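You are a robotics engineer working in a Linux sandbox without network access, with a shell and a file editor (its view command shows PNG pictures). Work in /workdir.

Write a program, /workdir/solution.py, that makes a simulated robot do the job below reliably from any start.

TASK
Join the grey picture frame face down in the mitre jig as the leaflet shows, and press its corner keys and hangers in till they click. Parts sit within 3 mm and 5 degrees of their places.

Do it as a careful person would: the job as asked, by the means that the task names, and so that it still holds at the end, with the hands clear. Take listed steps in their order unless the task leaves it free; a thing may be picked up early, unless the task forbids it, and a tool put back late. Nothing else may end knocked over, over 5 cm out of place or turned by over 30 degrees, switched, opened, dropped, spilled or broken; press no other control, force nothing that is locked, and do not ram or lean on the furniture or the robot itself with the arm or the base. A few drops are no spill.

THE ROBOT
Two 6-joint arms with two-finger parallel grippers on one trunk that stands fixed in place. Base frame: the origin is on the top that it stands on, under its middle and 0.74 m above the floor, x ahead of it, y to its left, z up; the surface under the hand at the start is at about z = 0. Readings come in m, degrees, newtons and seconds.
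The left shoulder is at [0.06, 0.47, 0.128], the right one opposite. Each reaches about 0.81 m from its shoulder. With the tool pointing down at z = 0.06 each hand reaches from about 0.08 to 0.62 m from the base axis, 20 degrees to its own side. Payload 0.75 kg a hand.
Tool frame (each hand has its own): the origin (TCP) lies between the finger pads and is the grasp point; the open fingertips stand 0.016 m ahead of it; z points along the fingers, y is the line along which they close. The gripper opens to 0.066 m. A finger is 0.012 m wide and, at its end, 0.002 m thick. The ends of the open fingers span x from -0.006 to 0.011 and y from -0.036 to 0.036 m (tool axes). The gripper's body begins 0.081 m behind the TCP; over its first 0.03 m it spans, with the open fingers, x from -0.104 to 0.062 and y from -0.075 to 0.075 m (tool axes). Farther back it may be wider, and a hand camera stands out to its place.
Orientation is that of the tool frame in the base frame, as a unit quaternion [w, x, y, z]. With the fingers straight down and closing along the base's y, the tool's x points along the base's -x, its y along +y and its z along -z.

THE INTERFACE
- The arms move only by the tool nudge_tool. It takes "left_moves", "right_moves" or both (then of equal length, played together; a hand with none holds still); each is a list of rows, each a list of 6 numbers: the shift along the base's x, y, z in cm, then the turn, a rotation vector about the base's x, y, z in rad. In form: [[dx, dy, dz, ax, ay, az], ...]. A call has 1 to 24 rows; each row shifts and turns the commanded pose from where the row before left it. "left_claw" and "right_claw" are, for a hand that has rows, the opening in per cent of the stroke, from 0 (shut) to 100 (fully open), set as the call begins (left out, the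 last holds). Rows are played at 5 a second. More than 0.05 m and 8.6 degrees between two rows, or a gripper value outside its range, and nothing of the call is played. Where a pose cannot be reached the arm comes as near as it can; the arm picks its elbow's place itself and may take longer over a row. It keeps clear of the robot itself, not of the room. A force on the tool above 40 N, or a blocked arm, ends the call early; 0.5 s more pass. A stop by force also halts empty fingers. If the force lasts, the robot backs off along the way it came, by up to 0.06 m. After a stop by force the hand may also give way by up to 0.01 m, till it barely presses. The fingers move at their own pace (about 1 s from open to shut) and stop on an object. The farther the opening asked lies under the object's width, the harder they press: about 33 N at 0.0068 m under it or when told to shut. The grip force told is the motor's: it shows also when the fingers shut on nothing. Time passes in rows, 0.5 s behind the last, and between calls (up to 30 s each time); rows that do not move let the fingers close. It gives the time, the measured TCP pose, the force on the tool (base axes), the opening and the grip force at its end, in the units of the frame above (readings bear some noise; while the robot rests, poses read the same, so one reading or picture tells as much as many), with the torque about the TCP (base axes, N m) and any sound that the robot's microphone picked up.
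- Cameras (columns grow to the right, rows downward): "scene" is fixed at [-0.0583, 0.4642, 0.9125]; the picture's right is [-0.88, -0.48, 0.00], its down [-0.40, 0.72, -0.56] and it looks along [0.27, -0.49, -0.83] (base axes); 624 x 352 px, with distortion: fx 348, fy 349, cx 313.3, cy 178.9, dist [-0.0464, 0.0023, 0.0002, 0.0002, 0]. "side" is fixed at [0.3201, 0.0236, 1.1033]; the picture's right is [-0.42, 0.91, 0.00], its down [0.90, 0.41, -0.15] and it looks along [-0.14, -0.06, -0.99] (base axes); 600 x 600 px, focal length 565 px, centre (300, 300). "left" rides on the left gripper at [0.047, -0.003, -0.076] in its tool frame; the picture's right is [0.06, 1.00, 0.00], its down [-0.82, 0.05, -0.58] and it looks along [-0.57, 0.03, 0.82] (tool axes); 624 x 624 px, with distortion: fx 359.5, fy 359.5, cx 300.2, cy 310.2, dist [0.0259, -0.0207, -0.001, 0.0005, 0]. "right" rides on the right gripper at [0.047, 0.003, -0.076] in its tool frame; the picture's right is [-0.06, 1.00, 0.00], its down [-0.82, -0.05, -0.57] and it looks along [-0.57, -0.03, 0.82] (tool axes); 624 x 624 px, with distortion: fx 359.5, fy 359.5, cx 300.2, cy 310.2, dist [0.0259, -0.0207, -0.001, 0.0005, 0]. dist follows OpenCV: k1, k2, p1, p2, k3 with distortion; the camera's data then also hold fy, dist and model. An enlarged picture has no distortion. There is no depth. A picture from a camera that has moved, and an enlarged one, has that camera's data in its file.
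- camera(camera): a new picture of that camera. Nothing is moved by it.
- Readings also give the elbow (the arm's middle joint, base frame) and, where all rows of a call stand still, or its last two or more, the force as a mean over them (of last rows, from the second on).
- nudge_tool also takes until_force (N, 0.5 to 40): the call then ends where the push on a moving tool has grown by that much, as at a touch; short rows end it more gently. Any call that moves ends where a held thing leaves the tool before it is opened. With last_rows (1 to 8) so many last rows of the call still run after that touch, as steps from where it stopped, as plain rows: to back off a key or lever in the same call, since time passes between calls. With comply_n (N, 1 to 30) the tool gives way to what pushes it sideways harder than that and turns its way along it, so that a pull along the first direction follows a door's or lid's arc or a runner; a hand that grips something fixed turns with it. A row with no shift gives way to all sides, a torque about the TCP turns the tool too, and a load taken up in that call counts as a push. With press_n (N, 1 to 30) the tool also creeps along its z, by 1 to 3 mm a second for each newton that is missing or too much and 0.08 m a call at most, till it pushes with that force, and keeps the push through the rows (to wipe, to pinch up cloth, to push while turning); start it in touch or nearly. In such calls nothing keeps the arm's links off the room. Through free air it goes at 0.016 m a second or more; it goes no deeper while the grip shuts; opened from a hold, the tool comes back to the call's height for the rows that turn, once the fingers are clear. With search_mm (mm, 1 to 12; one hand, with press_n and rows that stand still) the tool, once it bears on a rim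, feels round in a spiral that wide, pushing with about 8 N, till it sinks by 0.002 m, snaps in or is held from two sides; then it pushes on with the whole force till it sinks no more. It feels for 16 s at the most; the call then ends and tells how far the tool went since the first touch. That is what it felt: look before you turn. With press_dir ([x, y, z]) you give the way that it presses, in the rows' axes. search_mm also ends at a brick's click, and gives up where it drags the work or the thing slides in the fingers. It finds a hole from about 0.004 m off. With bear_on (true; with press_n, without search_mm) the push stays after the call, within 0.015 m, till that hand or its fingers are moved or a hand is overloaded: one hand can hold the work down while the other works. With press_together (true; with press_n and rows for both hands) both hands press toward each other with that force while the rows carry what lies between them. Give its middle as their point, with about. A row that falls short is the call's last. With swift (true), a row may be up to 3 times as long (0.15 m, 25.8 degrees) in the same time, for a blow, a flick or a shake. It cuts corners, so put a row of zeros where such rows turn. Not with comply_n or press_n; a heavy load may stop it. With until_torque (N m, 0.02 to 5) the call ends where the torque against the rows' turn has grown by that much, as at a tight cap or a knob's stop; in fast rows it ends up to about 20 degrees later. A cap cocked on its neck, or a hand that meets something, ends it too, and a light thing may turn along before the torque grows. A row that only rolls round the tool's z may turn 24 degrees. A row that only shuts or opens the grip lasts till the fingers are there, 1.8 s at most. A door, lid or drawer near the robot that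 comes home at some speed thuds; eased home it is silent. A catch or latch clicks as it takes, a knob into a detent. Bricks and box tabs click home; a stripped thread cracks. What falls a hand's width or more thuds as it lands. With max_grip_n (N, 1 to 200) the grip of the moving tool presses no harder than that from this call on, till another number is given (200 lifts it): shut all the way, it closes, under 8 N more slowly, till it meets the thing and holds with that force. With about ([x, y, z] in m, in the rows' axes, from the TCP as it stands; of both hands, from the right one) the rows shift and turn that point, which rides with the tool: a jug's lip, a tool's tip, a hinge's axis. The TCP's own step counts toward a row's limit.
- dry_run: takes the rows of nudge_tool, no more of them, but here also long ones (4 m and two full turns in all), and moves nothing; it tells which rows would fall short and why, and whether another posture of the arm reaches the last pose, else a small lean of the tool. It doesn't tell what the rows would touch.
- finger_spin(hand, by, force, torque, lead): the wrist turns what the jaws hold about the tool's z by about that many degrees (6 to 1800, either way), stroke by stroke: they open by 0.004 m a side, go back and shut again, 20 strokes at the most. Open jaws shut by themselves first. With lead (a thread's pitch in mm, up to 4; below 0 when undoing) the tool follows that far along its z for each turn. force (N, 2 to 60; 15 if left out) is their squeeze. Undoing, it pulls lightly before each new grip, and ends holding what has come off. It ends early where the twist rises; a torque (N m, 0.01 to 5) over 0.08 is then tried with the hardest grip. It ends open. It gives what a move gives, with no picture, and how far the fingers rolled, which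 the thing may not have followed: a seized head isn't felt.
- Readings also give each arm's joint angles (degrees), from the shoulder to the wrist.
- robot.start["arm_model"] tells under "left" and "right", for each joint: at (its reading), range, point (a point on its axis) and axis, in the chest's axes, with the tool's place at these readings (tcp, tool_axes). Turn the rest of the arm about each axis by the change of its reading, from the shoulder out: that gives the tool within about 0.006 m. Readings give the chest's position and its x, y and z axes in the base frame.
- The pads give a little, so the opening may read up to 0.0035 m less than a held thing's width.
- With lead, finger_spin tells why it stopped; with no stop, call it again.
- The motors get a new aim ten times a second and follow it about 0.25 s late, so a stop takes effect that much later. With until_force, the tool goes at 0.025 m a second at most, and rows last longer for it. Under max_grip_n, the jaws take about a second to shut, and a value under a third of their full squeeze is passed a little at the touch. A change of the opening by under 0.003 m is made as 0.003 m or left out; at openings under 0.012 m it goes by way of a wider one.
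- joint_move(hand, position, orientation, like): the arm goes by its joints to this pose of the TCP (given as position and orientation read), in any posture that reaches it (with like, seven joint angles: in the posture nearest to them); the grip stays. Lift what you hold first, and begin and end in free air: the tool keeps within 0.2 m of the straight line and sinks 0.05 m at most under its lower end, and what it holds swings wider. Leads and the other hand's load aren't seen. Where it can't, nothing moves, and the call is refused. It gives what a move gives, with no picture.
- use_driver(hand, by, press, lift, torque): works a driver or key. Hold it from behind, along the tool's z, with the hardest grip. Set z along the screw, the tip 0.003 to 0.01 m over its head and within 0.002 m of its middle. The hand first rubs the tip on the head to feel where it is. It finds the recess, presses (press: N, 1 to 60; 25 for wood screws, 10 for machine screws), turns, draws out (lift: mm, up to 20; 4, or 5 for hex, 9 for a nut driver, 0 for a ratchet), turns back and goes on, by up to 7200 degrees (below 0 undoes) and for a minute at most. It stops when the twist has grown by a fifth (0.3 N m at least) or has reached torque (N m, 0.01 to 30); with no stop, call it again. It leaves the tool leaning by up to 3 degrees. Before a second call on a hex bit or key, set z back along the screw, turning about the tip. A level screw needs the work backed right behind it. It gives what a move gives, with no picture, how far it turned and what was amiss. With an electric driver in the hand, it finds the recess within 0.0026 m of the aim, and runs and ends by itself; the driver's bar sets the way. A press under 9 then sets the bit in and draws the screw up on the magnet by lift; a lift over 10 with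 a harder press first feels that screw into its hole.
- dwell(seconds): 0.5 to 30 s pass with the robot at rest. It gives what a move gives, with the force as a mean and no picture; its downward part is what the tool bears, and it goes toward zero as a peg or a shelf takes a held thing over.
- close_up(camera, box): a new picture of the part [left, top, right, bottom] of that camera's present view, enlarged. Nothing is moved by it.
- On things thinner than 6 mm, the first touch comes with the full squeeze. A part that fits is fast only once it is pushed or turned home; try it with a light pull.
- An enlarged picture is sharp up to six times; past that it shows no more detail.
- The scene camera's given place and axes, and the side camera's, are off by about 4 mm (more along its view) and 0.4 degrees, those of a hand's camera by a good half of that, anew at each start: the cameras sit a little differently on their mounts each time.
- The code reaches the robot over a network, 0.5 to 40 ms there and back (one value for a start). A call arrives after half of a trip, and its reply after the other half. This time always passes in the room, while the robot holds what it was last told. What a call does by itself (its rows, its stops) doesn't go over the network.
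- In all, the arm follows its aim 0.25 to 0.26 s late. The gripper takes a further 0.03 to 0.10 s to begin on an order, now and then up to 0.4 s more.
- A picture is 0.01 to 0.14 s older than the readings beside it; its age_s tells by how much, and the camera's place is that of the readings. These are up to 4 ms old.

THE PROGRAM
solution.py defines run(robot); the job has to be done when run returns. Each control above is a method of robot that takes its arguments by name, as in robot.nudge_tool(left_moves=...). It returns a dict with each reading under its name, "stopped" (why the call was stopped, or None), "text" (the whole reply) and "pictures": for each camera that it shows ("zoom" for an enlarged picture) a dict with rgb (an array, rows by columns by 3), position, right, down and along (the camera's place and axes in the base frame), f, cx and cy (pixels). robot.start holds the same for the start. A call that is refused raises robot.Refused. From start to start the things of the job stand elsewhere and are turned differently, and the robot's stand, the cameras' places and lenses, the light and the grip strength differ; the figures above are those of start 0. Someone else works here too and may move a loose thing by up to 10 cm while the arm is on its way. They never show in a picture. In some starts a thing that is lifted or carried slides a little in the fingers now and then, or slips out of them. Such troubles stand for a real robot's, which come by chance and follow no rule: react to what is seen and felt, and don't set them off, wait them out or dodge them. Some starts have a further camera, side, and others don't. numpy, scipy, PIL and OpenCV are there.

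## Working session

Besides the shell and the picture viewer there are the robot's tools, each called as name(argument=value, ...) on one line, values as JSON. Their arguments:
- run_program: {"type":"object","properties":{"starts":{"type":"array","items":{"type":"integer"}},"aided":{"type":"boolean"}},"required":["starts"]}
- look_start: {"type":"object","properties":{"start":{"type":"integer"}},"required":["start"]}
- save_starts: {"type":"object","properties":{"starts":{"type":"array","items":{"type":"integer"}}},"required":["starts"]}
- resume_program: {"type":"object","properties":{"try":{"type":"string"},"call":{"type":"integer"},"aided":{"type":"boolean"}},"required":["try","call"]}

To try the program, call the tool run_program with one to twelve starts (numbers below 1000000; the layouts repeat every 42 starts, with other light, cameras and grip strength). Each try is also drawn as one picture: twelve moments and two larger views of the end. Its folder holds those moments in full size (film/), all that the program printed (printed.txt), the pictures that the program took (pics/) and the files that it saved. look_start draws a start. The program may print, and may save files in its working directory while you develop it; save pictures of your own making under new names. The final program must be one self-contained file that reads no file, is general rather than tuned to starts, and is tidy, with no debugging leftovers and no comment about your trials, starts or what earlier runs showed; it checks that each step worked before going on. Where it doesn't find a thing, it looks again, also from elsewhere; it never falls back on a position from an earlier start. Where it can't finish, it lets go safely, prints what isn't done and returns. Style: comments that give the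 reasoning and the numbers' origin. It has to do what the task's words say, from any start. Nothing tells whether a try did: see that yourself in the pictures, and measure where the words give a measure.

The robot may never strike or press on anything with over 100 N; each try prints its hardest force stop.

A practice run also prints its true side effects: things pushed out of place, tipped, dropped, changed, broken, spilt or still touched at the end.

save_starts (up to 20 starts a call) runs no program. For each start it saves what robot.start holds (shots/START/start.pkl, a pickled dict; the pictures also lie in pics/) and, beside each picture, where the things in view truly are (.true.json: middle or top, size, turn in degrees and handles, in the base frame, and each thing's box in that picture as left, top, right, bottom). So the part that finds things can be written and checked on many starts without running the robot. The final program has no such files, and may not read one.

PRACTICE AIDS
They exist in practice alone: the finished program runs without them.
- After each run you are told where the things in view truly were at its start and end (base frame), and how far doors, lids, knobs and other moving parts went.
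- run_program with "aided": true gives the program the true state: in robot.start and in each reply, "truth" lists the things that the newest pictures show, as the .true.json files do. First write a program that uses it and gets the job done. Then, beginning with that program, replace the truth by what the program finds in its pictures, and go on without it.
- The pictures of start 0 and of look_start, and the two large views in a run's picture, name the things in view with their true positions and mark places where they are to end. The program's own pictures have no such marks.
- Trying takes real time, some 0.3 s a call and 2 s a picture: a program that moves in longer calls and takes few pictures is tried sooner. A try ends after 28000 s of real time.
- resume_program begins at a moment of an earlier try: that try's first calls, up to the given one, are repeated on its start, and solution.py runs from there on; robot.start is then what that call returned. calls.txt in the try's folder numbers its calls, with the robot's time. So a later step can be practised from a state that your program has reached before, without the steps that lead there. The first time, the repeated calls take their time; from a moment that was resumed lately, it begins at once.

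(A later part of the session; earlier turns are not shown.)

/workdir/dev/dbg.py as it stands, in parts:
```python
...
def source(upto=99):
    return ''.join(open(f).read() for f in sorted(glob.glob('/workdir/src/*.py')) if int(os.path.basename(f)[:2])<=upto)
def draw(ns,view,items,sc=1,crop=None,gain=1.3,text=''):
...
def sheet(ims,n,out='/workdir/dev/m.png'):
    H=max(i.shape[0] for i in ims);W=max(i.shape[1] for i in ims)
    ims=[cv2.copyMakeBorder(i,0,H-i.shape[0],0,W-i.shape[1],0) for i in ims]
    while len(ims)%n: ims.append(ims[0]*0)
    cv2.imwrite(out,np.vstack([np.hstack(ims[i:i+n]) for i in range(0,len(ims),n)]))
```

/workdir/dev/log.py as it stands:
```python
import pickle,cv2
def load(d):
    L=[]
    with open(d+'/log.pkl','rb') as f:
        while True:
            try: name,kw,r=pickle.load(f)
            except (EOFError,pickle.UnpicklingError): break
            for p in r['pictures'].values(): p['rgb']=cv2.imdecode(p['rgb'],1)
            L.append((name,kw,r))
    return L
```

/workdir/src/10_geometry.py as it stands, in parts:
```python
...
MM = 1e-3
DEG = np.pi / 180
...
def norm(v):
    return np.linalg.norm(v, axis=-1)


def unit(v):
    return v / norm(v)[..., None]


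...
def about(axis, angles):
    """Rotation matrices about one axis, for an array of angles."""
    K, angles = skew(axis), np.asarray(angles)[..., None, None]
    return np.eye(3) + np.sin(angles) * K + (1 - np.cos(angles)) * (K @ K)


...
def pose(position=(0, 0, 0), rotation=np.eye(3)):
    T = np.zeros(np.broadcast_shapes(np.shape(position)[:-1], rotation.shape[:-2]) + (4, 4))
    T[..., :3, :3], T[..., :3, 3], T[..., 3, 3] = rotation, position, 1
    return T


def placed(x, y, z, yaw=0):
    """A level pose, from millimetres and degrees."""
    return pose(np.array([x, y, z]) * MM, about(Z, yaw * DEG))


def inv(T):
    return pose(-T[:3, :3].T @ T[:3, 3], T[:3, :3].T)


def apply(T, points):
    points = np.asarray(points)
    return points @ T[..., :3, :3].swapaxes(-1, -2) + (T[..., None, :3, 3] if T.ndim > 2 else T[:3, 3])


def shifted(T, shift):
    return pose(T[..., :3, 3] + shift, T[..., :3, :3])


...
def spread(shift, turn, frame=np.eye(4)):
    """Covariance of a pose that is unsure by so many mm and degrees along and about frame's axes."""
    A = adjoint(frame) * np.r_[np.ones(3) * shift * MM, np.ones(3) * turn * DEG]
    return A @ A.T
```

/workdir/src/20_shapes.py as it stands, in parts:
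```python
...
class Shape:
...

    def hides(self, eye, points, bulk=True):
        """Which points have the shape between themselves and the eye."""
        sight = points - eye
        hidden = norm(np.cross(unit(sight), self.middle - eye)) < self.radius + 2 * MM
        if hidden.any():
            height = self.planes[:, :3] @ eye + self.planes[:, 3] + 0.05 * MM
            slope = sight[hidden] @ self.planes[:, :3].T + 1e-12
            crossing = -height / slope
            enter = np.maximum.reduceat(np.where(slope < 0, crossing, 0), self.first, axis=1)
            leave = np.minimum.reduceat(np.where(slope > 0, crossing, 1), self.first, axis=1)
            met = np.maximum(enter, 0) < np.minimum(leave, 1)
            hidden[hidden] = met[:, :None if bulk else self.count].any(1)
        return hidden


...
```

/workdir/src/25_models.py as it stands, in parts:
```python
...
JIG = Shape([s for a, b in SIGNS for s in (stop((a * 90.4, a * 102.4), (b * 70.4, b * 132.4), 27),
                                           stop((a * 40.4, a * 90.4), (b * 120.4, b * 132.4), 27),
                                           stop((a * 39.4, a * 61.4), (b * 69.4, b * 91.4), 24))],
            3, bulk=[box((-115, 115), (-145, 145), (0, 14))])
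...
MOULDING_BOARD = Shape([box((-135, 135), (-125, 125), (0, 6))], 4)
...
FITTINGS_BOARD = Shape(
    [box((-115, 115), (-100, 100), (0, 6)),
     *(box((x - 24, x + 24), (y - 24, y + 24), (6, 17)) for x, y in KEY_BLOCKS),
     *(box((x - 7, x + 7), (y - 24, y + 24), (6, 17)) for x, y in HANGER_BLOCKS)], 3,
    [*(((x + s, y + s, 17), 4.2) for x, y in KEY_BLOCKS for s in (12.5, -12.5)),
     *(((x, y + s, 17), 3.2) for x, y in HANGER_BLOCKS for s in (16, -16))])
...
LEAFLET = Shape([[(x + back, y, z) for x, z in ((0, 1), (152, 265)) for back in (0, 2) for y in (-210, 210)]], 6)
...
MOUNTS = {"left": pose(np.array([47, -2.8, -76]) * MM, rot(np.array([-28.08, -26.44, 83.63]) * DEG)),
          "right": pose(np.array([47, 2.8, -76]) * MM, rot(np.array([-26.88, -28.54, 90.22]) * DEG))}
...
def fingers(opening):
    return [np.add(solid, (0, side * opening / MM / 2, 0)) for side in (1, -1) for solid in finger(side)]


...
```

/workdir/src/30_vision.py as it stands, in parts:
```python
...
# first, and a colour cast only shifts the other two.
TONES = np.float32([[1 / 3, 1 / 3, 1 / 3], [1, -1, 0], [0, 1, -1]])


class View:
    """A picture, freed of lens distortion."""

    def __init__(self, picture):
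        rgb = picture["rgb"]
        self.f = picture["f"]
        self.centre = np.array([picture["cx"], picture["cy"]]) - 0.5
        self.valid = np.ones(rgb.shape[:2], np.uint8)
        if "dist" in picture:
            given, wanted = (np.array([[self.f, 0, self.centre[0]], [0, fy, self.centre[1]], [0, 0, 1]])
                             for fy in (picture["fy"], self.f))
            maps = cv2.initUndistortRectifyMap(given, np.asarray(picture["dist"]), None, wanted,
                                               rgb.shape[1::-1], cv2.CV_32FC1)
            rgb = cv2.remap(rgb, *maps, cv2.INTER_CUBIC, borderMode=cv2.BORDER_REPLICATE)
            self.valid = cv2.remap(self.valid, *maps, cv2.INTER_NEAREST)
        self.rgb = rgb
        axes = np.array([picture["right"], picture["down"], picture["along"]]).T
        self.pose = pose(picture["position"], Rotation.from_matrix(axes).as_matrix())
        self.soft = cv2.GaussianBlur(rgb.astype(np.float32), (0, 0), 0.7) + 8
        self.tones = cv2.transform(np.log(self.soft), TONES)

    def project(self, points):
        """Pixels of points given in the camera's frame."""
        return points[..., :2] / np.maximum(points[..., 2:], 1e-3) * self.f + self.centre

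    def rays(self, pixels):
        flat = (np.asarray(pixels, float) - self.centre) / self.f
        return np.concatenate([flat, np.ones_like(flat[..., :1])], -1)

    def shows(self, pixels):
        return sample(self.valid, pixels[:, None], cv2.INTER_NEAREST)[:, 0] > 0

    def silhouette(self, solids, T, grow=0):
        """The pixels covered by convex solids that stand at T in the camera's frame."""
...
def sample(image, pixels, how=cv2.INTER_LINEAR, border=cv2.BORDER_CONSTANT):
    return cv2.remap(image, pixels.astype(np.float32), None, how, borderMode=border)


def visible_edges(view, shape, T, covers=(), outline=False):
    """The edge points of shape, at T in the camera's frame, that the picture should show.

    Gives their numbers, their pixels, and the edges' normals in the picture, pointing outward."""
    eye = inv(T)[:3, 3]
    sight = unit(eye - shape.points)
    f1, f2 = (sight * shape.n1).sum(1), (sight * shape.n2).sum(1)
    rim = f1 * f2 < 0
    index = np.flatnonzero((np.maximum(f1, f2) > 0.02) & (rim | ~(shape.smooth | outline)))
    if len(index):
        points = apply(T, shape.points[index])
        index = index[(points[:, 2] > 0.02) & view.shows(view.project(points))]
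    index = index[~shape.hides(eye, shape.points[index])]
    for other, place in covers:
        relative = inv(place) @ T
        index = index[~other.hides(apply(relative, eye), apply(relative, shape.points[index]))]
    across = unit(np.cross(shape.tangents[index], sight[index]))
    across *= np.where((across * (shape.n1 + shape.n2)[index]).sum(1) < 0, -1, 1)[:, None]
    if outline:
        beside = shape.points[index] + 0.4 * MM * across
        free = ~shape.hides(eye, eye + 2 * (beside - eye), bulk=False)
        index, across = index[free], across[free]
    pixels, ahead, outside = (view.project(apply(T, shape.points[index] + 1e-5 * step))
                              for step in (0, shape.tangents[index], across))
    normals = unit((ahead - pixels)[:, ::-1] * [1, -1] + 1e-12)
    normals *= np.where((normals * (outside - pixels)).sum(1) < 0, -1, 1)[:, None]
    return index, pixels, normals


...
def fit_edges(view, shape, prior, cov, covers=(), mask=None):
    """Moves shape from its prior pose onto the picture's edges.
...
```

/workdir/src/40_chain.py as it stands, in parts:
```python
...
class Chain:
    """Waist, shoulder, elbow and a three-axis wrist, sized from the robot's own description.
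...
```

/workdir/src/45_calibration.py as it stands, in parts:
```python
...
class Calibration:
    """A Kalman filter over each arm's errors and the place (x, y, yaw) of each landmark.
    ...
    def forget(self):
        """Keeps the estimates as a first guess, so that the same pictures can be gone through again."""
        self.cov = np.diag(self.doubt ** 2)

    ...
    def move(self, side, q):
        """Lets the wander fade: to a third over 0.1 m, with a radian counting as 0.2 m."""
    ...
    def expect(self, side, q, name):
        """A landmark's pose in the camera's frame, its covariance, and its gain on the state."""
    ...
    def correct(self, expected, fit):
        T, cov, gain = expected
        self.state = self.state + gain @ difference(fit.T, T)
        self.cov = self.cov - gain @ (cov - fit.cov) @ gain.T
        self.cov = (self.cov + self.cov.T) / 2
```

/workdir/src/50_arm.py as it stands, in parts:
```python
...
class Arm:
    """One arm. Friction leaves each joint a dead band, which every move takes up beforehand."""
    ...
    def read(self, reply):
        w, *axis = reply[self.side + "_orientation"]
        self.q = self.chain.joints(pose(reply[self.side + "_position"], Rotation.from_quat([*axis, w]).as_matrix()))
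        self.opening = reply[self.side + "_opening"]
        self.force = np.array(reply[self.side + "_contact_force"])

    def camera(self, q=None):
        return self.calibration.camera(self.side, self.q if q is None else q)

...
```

View /workdir/dev/m.png

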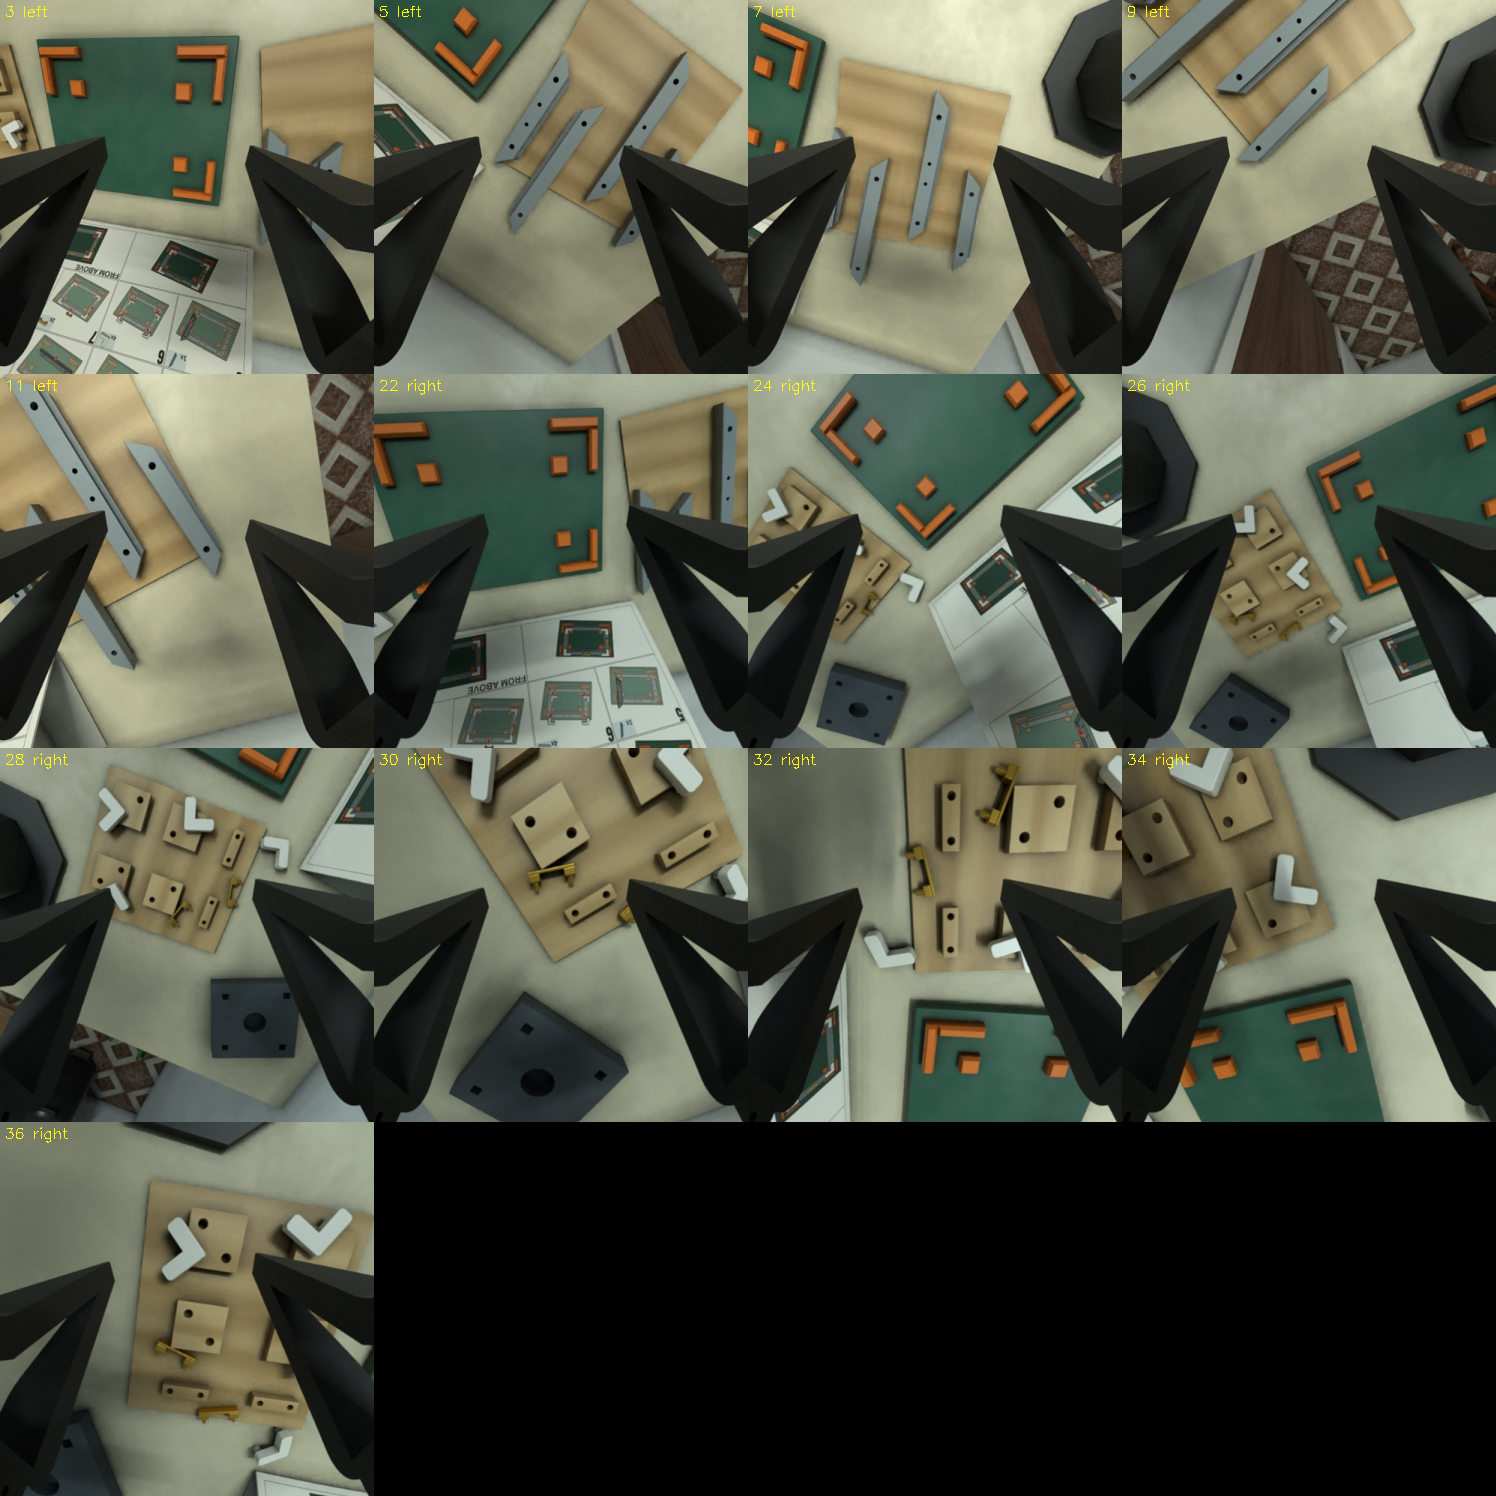

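```bash
cd /workdir; python - <<'E'
import re
p='src/30_vision.py'; s=open(p).read()
s=s.replace('''TONES = np.float32([[1 / 3, 1 / 3, 1 / 3], [1, -1, 0], [0, 1, -1]])
''','''TONES = np.float32([[1 / 3, 1 / 3, 1 / 3], [1, -1, 0], [0, 1, -1]])

# The least and the greatest tones of each colour, less those of the table top in the same camera.
COLOURS = {"orange": ((-1.6, 0.4, -9), (9, 9, 9)),
           "wood": ((-1.3, 0.08, 0.11), (9, 0.4, 9)),
           "grey": ((-1.3, -0.25, -0.6), (0.1, 0.02, -0.17)),
           "white": ((-0.5, -0.1, -0.3), (9, 0.1, -0.07)),
           "brass": ((-1.8, 0, 0.48), (9, 0.4, 9))}
''')
s=s.replace('''        self.tones = cv2.transform(np.log(self.soft), TONES)
''','''        self.tones = cv2.transform(np.log(self.soft), TONES)
        self.table, self.masks = None, {}

    def mask(self, colour):
        """From 0 to 1, how surely each pixel has the colour."""
        if colour not in self.masks:
            tones = cv2.GaussianBlur(self.tones, (0, 0), 0.8) - self.table
            least, most = np.float32(COLOURS[colour])
            inside = (np.minimum(tones - least, most - tones) / np.float32([0.3, 0.08, 0.1])).min(2)
            self.masks[colour] = cv2.GaussianBlur(np.clip(inside + 0.5, 0, 1), (0, 0), 0.8)
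        return self.masks[colour]
''')
open(p,'w').write(s)
E
cat > src/55_search.py <<'E'


# ----------------------------------------------------------------------------- finding a shape in a picture

GRID = np.stack(np.meshgrid(np.arange(0.02, 0.66, 2 * MM), np.arange(-0.62, 0.62, 2 * MM), [0.0],
                            indexing="ij"), -1)[:, :, 0]


def top_view(view, image, height):
    """The image as it lies on a level plane, on a 2 mm grid over the table; zero where it is unseen."""
    return sample(image, np.clip(view.project(apply(inv(view.pose), GRID + Z * height)), -9, 9999))


def table_tones(views):
    """The table top's tones: it has the commonest hue among the brighter pixels around the work."""
    near = (abs(GRID[..., 0] - 0.265) < 0.165) & (abs(GRID[..., 1]) < 0.5)
    tones = np.vstack([top_view(view, view.tones, 0)[near & (top_view(view, view.valid, 0) > 0)] for view in views])
    tones = tones[tones[:, 0] > np.median(tones[:, 0]) - 0.2]
    counts, red, yellow = np.histogram2d(tones[:, 1], tones[:, 2], 120, [(-0.6, 0.6), (-0.4, 0.8)])
    i, j = np.unravel_index(cv2.GaussianBlur(counts, (0, 0), 2).argmax(), counts.shape)
    return np.median(tones[norm(tones[:, 1:] - (red[i], yellow[j]) - 0.005) < 0.04], axis=0)


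def stencil(shape, T):
    """The footprint of shape at T, about the origin, as +1, with a 6 mm rim of -1/2 around it."""
    half = int(norm(apply(T, shape.corners)[:, :2]).max() / (2 * MM)) + 4
    image = np.zeros((2 * half + 1,) * 2, np.float32)
    for corners in shape.solids[:shape.count]:
        cells = (apply(T, corners)[:, 1::-1] / (2 * MM) + half) * 8
        cv2.fillConvexPoly(image, cv2.convexHull(cells.round().astype(np.int32)), 1, shift=3)
    return 1.5 * image - 0.5 * cv2.dilate(image, np.ones((7, 7)))


def guesses(view, colour, height, rests, free):
    """Places where the free pixels of a colour match a footprint, as (shape, pose), the best first.

    rests lists the shapes and their attitudes. Scores count the area that is explained, so a
    long shape beats a short one that would fit inside it."""
    signed = top_view(view, (2 * view.mask(colour) - 1) * free, height)
    least = 0.2 * min((stencil(*rest) > 0).sum() for rest in (rests[0], rests[-1]))
    count, _, boxes, _ = cv2.connectedComponentsWithStats(np.uint8(signed > 0))
    boxes = boxes[1:][boxes[1:, 4] > least]
    if not len(boxes):
        return []
    rim = int(rests[0][0].radius / (2 * MM))
    (j0, i0), (j1, i1) = np.maximum(boxes[:, :2].min(0) - rim, 0), (boxes[:, :2] + boxes[:, 2:4]).max(0) + rim
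    signed, places, found = signed[i0:i1, j0:j1], GRID[i0:i1, j0:j1], []
    for shape, T in rests:
        score = cv2.filter2D(signed, -1, stencil(shape, T), borderType=cv2.BORDER_CONSTANT)
        peaks = (score == cv2.dilate(score, np.ones((15, 15)))) & (score > 1.5 * least)
        found += [(s, shape, shifted(T, place)) for s, place in zip(score[peaks], places[peaks])]
    return [(shape, T) for _, shape, T in sorted(found, key=lambda guess: -guess[0])]


def outline_match(view, shape, T, colour, covers=()):
    """How well the colour ends at the outline of shape (from -1 to 1), and the share of it in sight."""
    index, pixels, normals = visible_edges(view, shape, T, covers, outline=True)
    if len(index) < 8:
        return 0.0, 0.0
    inside, outside = (sample(view.mask(colour), (pixels + step * normals)[:, None]) for step in (-2.5, 3))
    return (inside - outside).mean(), len(index) / len(shape.outline(inv(T)[:3, 3]))
E
python - <<'E'
p='/workdir/src/20_shapes.py'; s=open(p).read()
s=s.replace('''    def hides(self, eye, points, bulk=True):''','''    def edges(self, eye, outline=False):
        """The edge points that show to the eye (or only those on the outline), and their way outward."""
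        sight = unit(eye - self.points)
        f1, f2 = (sight * self.n1).sum(1), (sight * self.n2).sum(1)
        index = np.flatnonzero((np.maximum(f1, f2) > 0.02) & ((f1 * f2 < 0) | ~(self.smooth | outline)))
        index = index[~self.hides(eye, self.points[index])]
        across = unit(np.cross(self.tangents[index], sight[index]))
        across *= np.where((across * (self.n1 + self.n2)[index]).sum(1) < 0, -1, 1)[:, None]
        if outline:
            free = ~self.hides(eye, eye + 2 * (self.points[index] + 0.4 * MM * across - eye), bulk=False)
            index, across = index[free], across[free]
        return index, across

    def hides(self, eye, points, bulk=True):''')
open(p,'w').write(s)
p='/workdir/src/30_vision.py'; s=open(p).read()
a=s.index('    eye = inv(T)[:3, 3]\n    sight = unit(eye - shape.points)'); b=s.index('    pixels, ahead, outside =')
s=s[:a]+'''    index, across = shape.edges(inv(T)[:3, 3], outline)
    points = apply(T, shape.points[index])
    seen = (points[:, 2] > 0.02) & view.shows(view.project(points))
    for other, place in covers:
        back = inv(place)
        seen[seen] = ~other.hides(back[:3, 3], apply(back, points[seen]))
    index, across = index[seen], across[seen]
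'''+s[b:]
s=s.replace('''        return sample(self.valid, pixels[:, None], cv2.INTER_NEAREST)[:, 0] > 0''','''        return sample(self.valid, np.r_[pixels, [(0, 0)]][:, None], cv2.INTER_NEAREST)[:-1, 0] > 0''')
open(p,'w').write(s)
p='/workdir/src/55_search.py'; s=open(p).read()
s=s.replace("len(shape.outline(inv(T)[:3, 3]))","len(shape.edges(inv(T)[:3, 3], outline=True)[0])")
open(p,'w').write(s)
E
cat > dev/t_lm.py <<'E'
from dbg import *
import log,sys,time
def say(*a): pass
exec(source(55)); np.set_printoptions(precision=2,suppress=True,linewidth=190,floatmode='fixed',sign=' ')
class R: pass
def views(d):
    L=log.load(d); r=R(); r.start=L[0][2]; cal=Calibration({s:Chain(r.start,s) for s in MOUNTS}); arms={s:Arm(r,s,cal) for s in MOUNTS}; V=[]
    for name,kw,x in L[1:]:
        if name=='camera':
            a=arms[kw['camera']]; v=View(x['pictures'][a.side]); v.valid[v.silhouette([f*MM for f in fingers(a.opening)],a.tips,12)]=0; v.side=a.side; v.q=a.q; v.pose=a.camera(); v.truth=x.get('truth'); V.append(v)
        else:
            for a in arms.values(): a.read(x)
    for h in MOUNTS:
        W=[v for v in V if v.side==h]; t=table_tones(W[:4])
        for v in W: v.table=t
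    return L,V,cal
LM={'mitre jig':(JIG,'orange',0.025),'moulding board':(MOULDING_BOARD,'wood',0.006),'fittings board':(FITTINGS_BOARD,'wood',0.006),'joining leaflet':(LEAFLET,'white',0)}
if __name__=='__main__':
  for d in sorted(glob.glob('/workdir/runs/012_*')):
    if sys.argv[1:] and d.split('start')[1] not in sys.argv[1:]: continue
    L,V,cal=views(d); tr={t['name']:t for t in L[0][2]['truth']}
    ims=[]
    for h in MOUNTS:
      for v in [v for v in V if v.side==h][:4]:
        cal.move(h,v.q); items=[]
        for name,(shape,col,ht) in LM.items():
            v.pose=cal.camera(h,v.q); t0=time.time()
            G=guesses(v,col,ht,[(shape,placed(0,0,0,y)) for y in range(-24,25,4)],v.valid)
            if not G: print(h,name,'none'); continue
            T=inv(v.pose)@G[0][1]; cov=spread(10,4)
            f=fit_edges(v,shape,T,cov,mask=v.mask(col)); m,sh=outline_match(v,shape,f.T,col); items.append((shape,f.T))
            print(h,name,G[0][1][:2,3]*1e3,tr.get(name,{}).get('centre'),'score %.2f match %.2f share %.2f t %.1f'%(f.score,m,sh,time.time()-t0))
        ims.append(draw(globals(),v,items,.6))
        ims.append(cv2.resize((np.dstack([np.maximum(v.mask('grey'),v.mask('white')),np.maximum.reduce([v.mask('brass'),v.mask('white'),.4*v.mask('wood')]),np.maximum.reduce([v.mask('orange'),v.mask('white'),.6*v.mask('wood')])])*255*v.valid[...,None]).astype('u1'),None,fx=.6,fy=.6,interpolation=cv2.INTER_AREA))
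    sheet(ims,4)
E
cd dev; python t_lm.py 3
```

```text
left mitre jig none
left moulding board none
left fittings board none
left joining leaflet none
left mitre jig none
left moulding board none
left fittings board none
left joining leaflet none
left mitre jig none
left moulding board [ 294.00  244.00] [0.295, 0.24, 0.003] score 0.81 match 0.58 share 0.76 t 0.1
left fittings board [ 310.00  244.00] [0.304, -0.372, 0.009] score 0.23 match 0.50 share 0.80 t 0.1
left joining leaflet none
left mitre jig none
left moulding board none
left fittings board none
left joining leaflet none
right mitre jig none
right moulding board none
right fittings board [ 278.00  224.00] [0.304, -0.372, 0.009] score 0.30 match 0.72 share 0.46 t 0.1
right joining leaflet none
right mitre jig none
right moulding board none
right fittings board none
right joining leaflet none
right mitre jig none
right moulding board [ 296.00 -398.00] [0.295, 0.24, 0.003] score 0.71 match 0.71 share 0.69 t 0.1
right fittings board [ 310.00 -370.00] [0.304, -0.372, 0.009] score 0.73 match 0.84 share 0.68 t 0.1
right joining leaflet none
right mitre jig none
right moulding board none
right fittings board [ 308.00 -378.00] [0.304, -0.372, 0.009] score 0.71 match 0.65 share 0.89 t 0.1
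right joining leaflet none
```

View /workdir/dev/m.png

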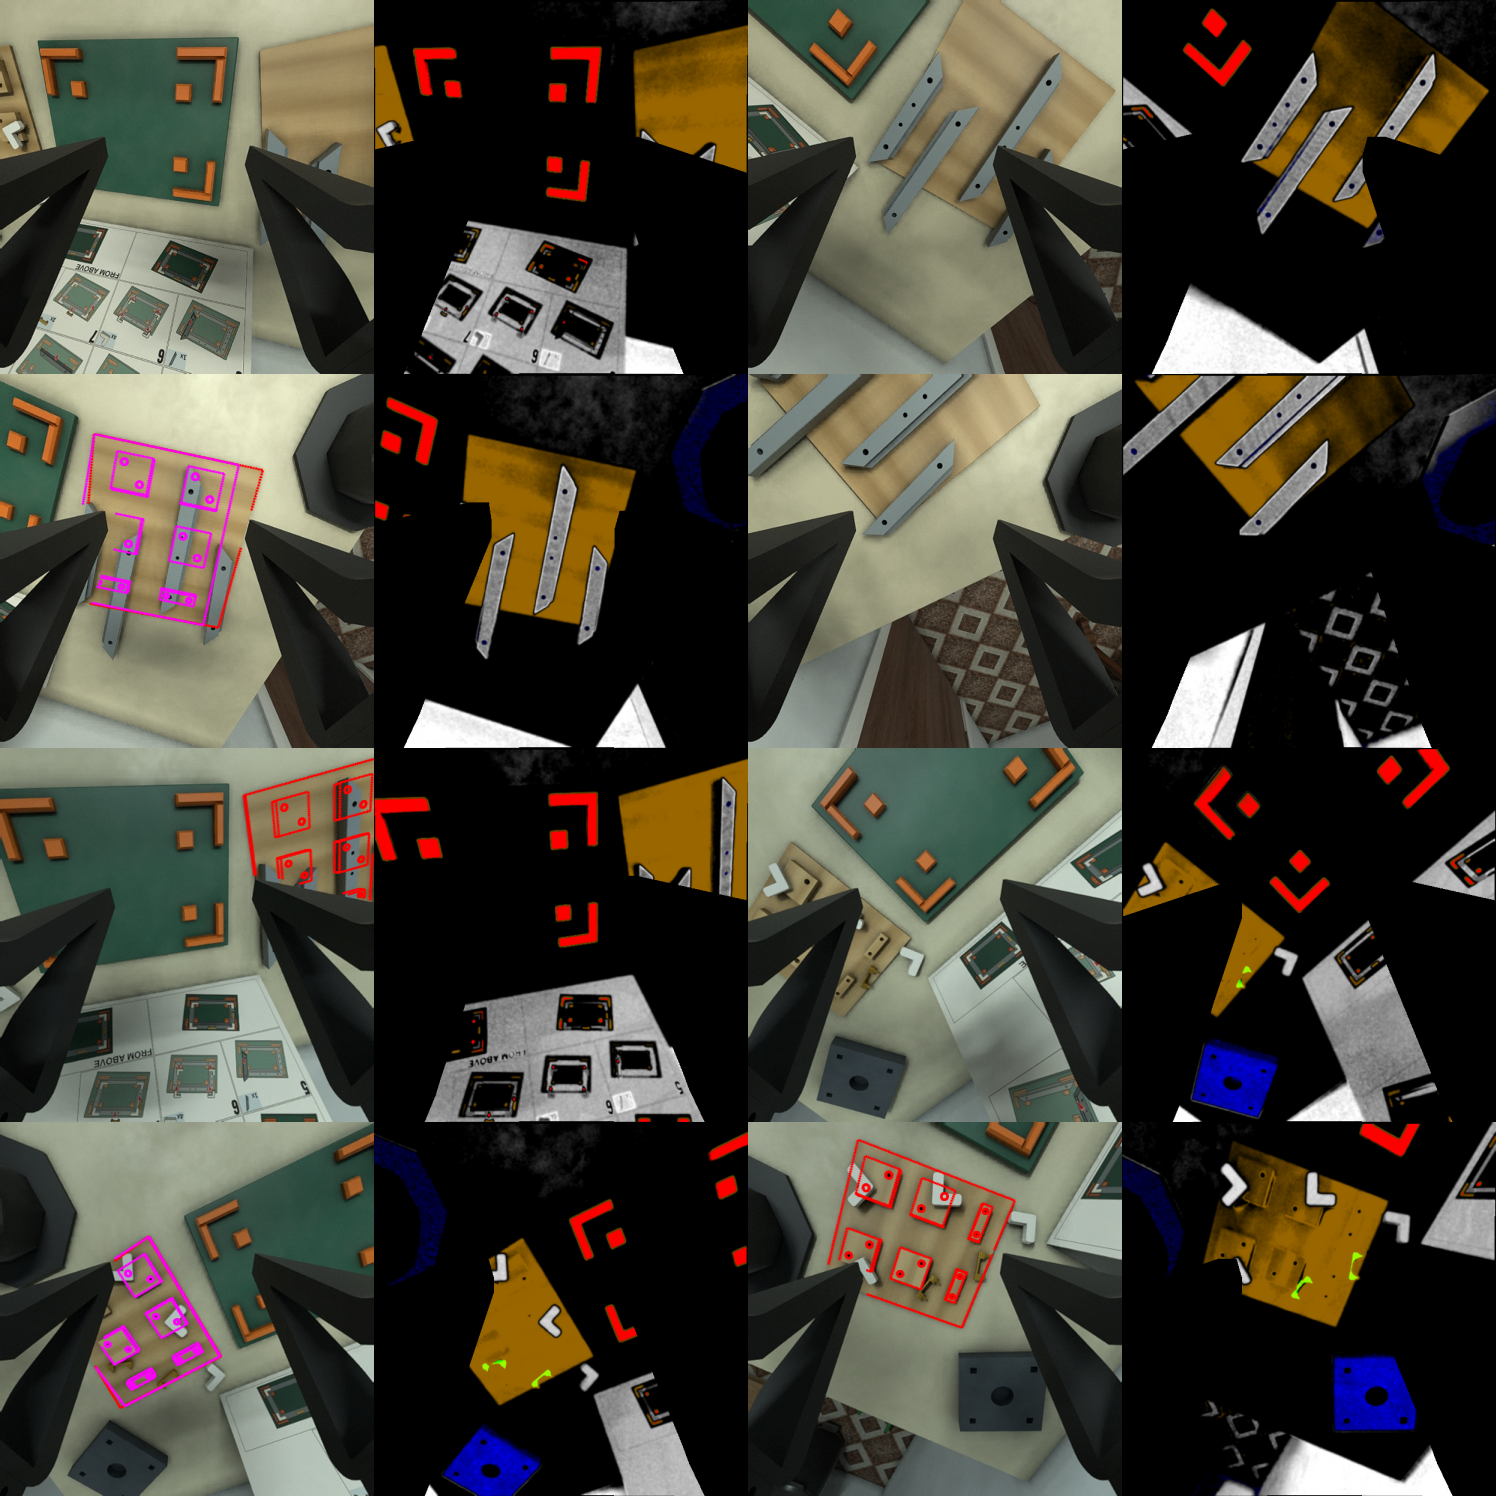

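```bash
cd /workdir; python - <<'E'
p='/workdir/src/55_search.py'; s=open(p).read()
s=s.replace('''    least = 0.2 * min((stencil(*rest) > 0).sum() for rest in (rests[0], rests[-1]))
    count, _, boxes, _ = cv2.connectedComponentsWithStats(np.uint8(signed > 0))
    boxes = boxes[1:][boxes[1:, 4] > least]
    if not len(boxes):
        return []
    rim = int(rests[0][0].radius / (2 * MM))
    (j0, i0), (j1, i1) = np.maximum(boxes[:, :2].min(0) - rim, 0), (boxes[:, :2] + boxes[:, 2:4]).max(0) + rim
    signed, places, found = signed[i0:i1, j0:j1], GRID[i0:i1, j0:j1], []
''','''    least = 0.15 * (stencil(*rests[-1]) > 0).sum()
    cells = np.argwhere(cv2.medianBlur(signed, 3) > 0)
    if len(cells) < least:
        return []
    rim = int(rests[0][0].radius / (2 * MM))
    window = tuple(map(slice, np.maximum(cells.min(0) - rim, 0), cells.max(0) + rim))
    signed, places, found = signed[window], GRID[window], []
''').replace("(score > 1.5 * least)","(score > least)")
open(p,'w').write(s)
E
cat > dev/t_stat.py <<'E'
from t_lm import *
import pickle
def calib(d):
    L,V,cal=views(d); tr={t['name']:t for t in L[0][2]['truth']}
    for n,off in(('mitre jig',90),('moulding board',90),('fittings board',90)):
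        t=tr.get(n) or [t for v in V for t in v.truth if t['name']==n][0]; cal.add(n,placed(t['centre'][0]*1e3,t['centre'][1]*1e3,0,t['yaw']+off))
    for rep in range(2):
        cal.forget()
        for v in V:
            cal.move(v.side,v.q)
            for n in list(LM)[:3]:
                ex=cal.expect(v.side,v.q,n); f=fit_edges(v,LM[n][0],*ex[:2],mask=v.mask(LM[n][1]))
                if f.score>.5: cal.correct(ex,f)
            v.pose=cal.camera(v.side,v.q)
    return L,V,cal
if __name__=='__main__':
  S={}
  for d in sorted(glob.glob('/workdir/runs/012_*')):
    L,V,cal=calib(d); s=d.split('start')[1]
    for v in V:
        rel=cv2.GaussianBlur(v.tones,(0,0),.8)-v.table
        def add(k,P):
            c=apply(inv(v.pose),P); px=v.project(c)[c[:,2]>.03]; px=px[v.shows(px)]
            if len(px): S.setdefault(k,[]).append(np.c_[sample(rel,px[:,None])[:,0],sample(v.soft,px[:,None])[:,0].max(1)-8,np.full(len(px),int(s))])
        for t in v.truth:
            c=np.array(t['centre']); T=pose(c,about(Z,t['yaw']*DEG))
            if 'moulding' in t['name'] and 'board' not in t['name'] and t['tilt']<3: add('grey',apply(T,np.array([(x,-3,10) for x in(-42,-36,-30,0,30,36,42)])*MM))
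            if t['name']=='moulding board': add('woodM',apply(T,np.array([(x,y,3) for x in(-118,118) for y in range(-120,121,20)])*MM))
        for t in v.truth:
            if t['name'] in('corner key','bridge hanger'):
                c=apply(inv(v.pose),np.array(t['centre'])); 
                if c[2]<.05: continue
                px=v.project(c); r=int(.022*v.f/c[2]); x,y=px.round().astype(int)
                if min(x,y)<r or max(x,y)>623-r or not v.valid[y-r:y+r,x-r:x+r].all(): continue
                P=rel[y-r:y+r,x-r:x+r].reshape(-1,3); B=v.soft[y-r:y+r,x-r:x+r].reshape(-1,3).max(1)-8
                key=t['name']=='corner key'; o=np.argsort(P[:,2]-P[:,0]*.5 if key else -P[:,2])[:int(len(P)*(.2 if key else .08))]; o=o[::max(1,len(o)//8)]
                S.setdefault(t['name'],[]).append(np.c_[P[o],B[o],np.full(len(o),int(s))])
        add('table',np.array([(x,y,0) for x in(.12,.14) for y in np.arange(-.16,.16,.02) if abs(y)>.07]))
  S={k:np.vstack(v) for k,v in S.items()}; pickle.dump(S,open('stat.pkl','wb'))
  for k,A in S.items(): print(k,len(A)); print(np.percentile(A[:,:4],[1,5,50,95,99],axis=0).T)
  ims=[]
  for a,b,ra,rb in((2,0,(-.6,1.4),(-1.6,.8)),(2,1,(-.6,1.4),(-.4,.5)),(2,0,(-.5,.2),(-1,.8))):
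    im=np.zeros((500,500,3),'u1')
    for g in np.arange(-2,2,.2):
        cv2.line(im,(int((g-ra[0])/(ra[1]-ra[0])*500),0),(int((g-ra[0])/(ra[1]-ra[0])*500),500),(60,60,60) if abs(g)>.01 else (140,140,140)); y=int(500-(g-rb[0])/(rb[1]-rb[0])*500); cv2.line(im,(0,y),(500,y),(60,60,60) if abs(g)>.01 else (140,140,140))
    for (k,A),c in zip(sorted(S.items()),[(0,255,255),(255,255,255),(255,120,0),(0,200,0),(0,90,200)]):
        for p in A: cv2.circle(im,(int((p[a]-ra[0])/(ra[1]-ra[0])*500),int(500-(p[b]-rb[0])/(rb[1]-rb[0])*500)),1,c,-1)
    ims.append(im)
  sheet(ims,3)
E
cd dev; time python t_stat.py
```

```text
corner key 1469
[[ -0.20  -0.02   0.22   0.33   0.39]
 [ -0.04  -0.04  -0.03  -0.02  -0.02]
 [ -0.11  -0.11  -0.10  -0.09  -0.08]
 [101.72 124.79 156.90 196.46 209.22]]
table 543
[[ -0.07  -0.03   0.09   0.19   0.23]
 [ -0.01  -0.01  -0.00   0.01   0.01]
 [ -0.03  -0.02  -0.00   0.01   0.02]
 [118.90 125.35 145.55 174.11 200.95]]
grey 1096
[[ -0.57  -0.45  -0.22  -0.08  -0.02]
 [ -0.11  -0.10  -0.09  -0.08  -0.08]
 [ -0.17  -0.17  -0.16  -0.14  -0.14]
 [ 71.70  83.77 104.41 135.70 155.46]]
woodM 935
[[ -1.04  -0.66  -0.28  -0.05   0.04]
 [ -0.10  -0.10   0.12   0.15   0.16]
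 [ -0.16  -0.15   0.15   0.22   0.24]
 [ 41.50  71.39 108.94 147.44 171.32]]
bridge hanger 855
[[ -1.50  -1.32  -0.81  -0.37   0.08]
 [  0.15   0.18   0.21   0.35   0.39]
 [  0.58   0.62   0.71   1.09   1.23]
 [ 39.40  49.95  80.74 132.82 206.74]]
real	0m28.853s
user	0m29.341s
sys	0m0.624s
```

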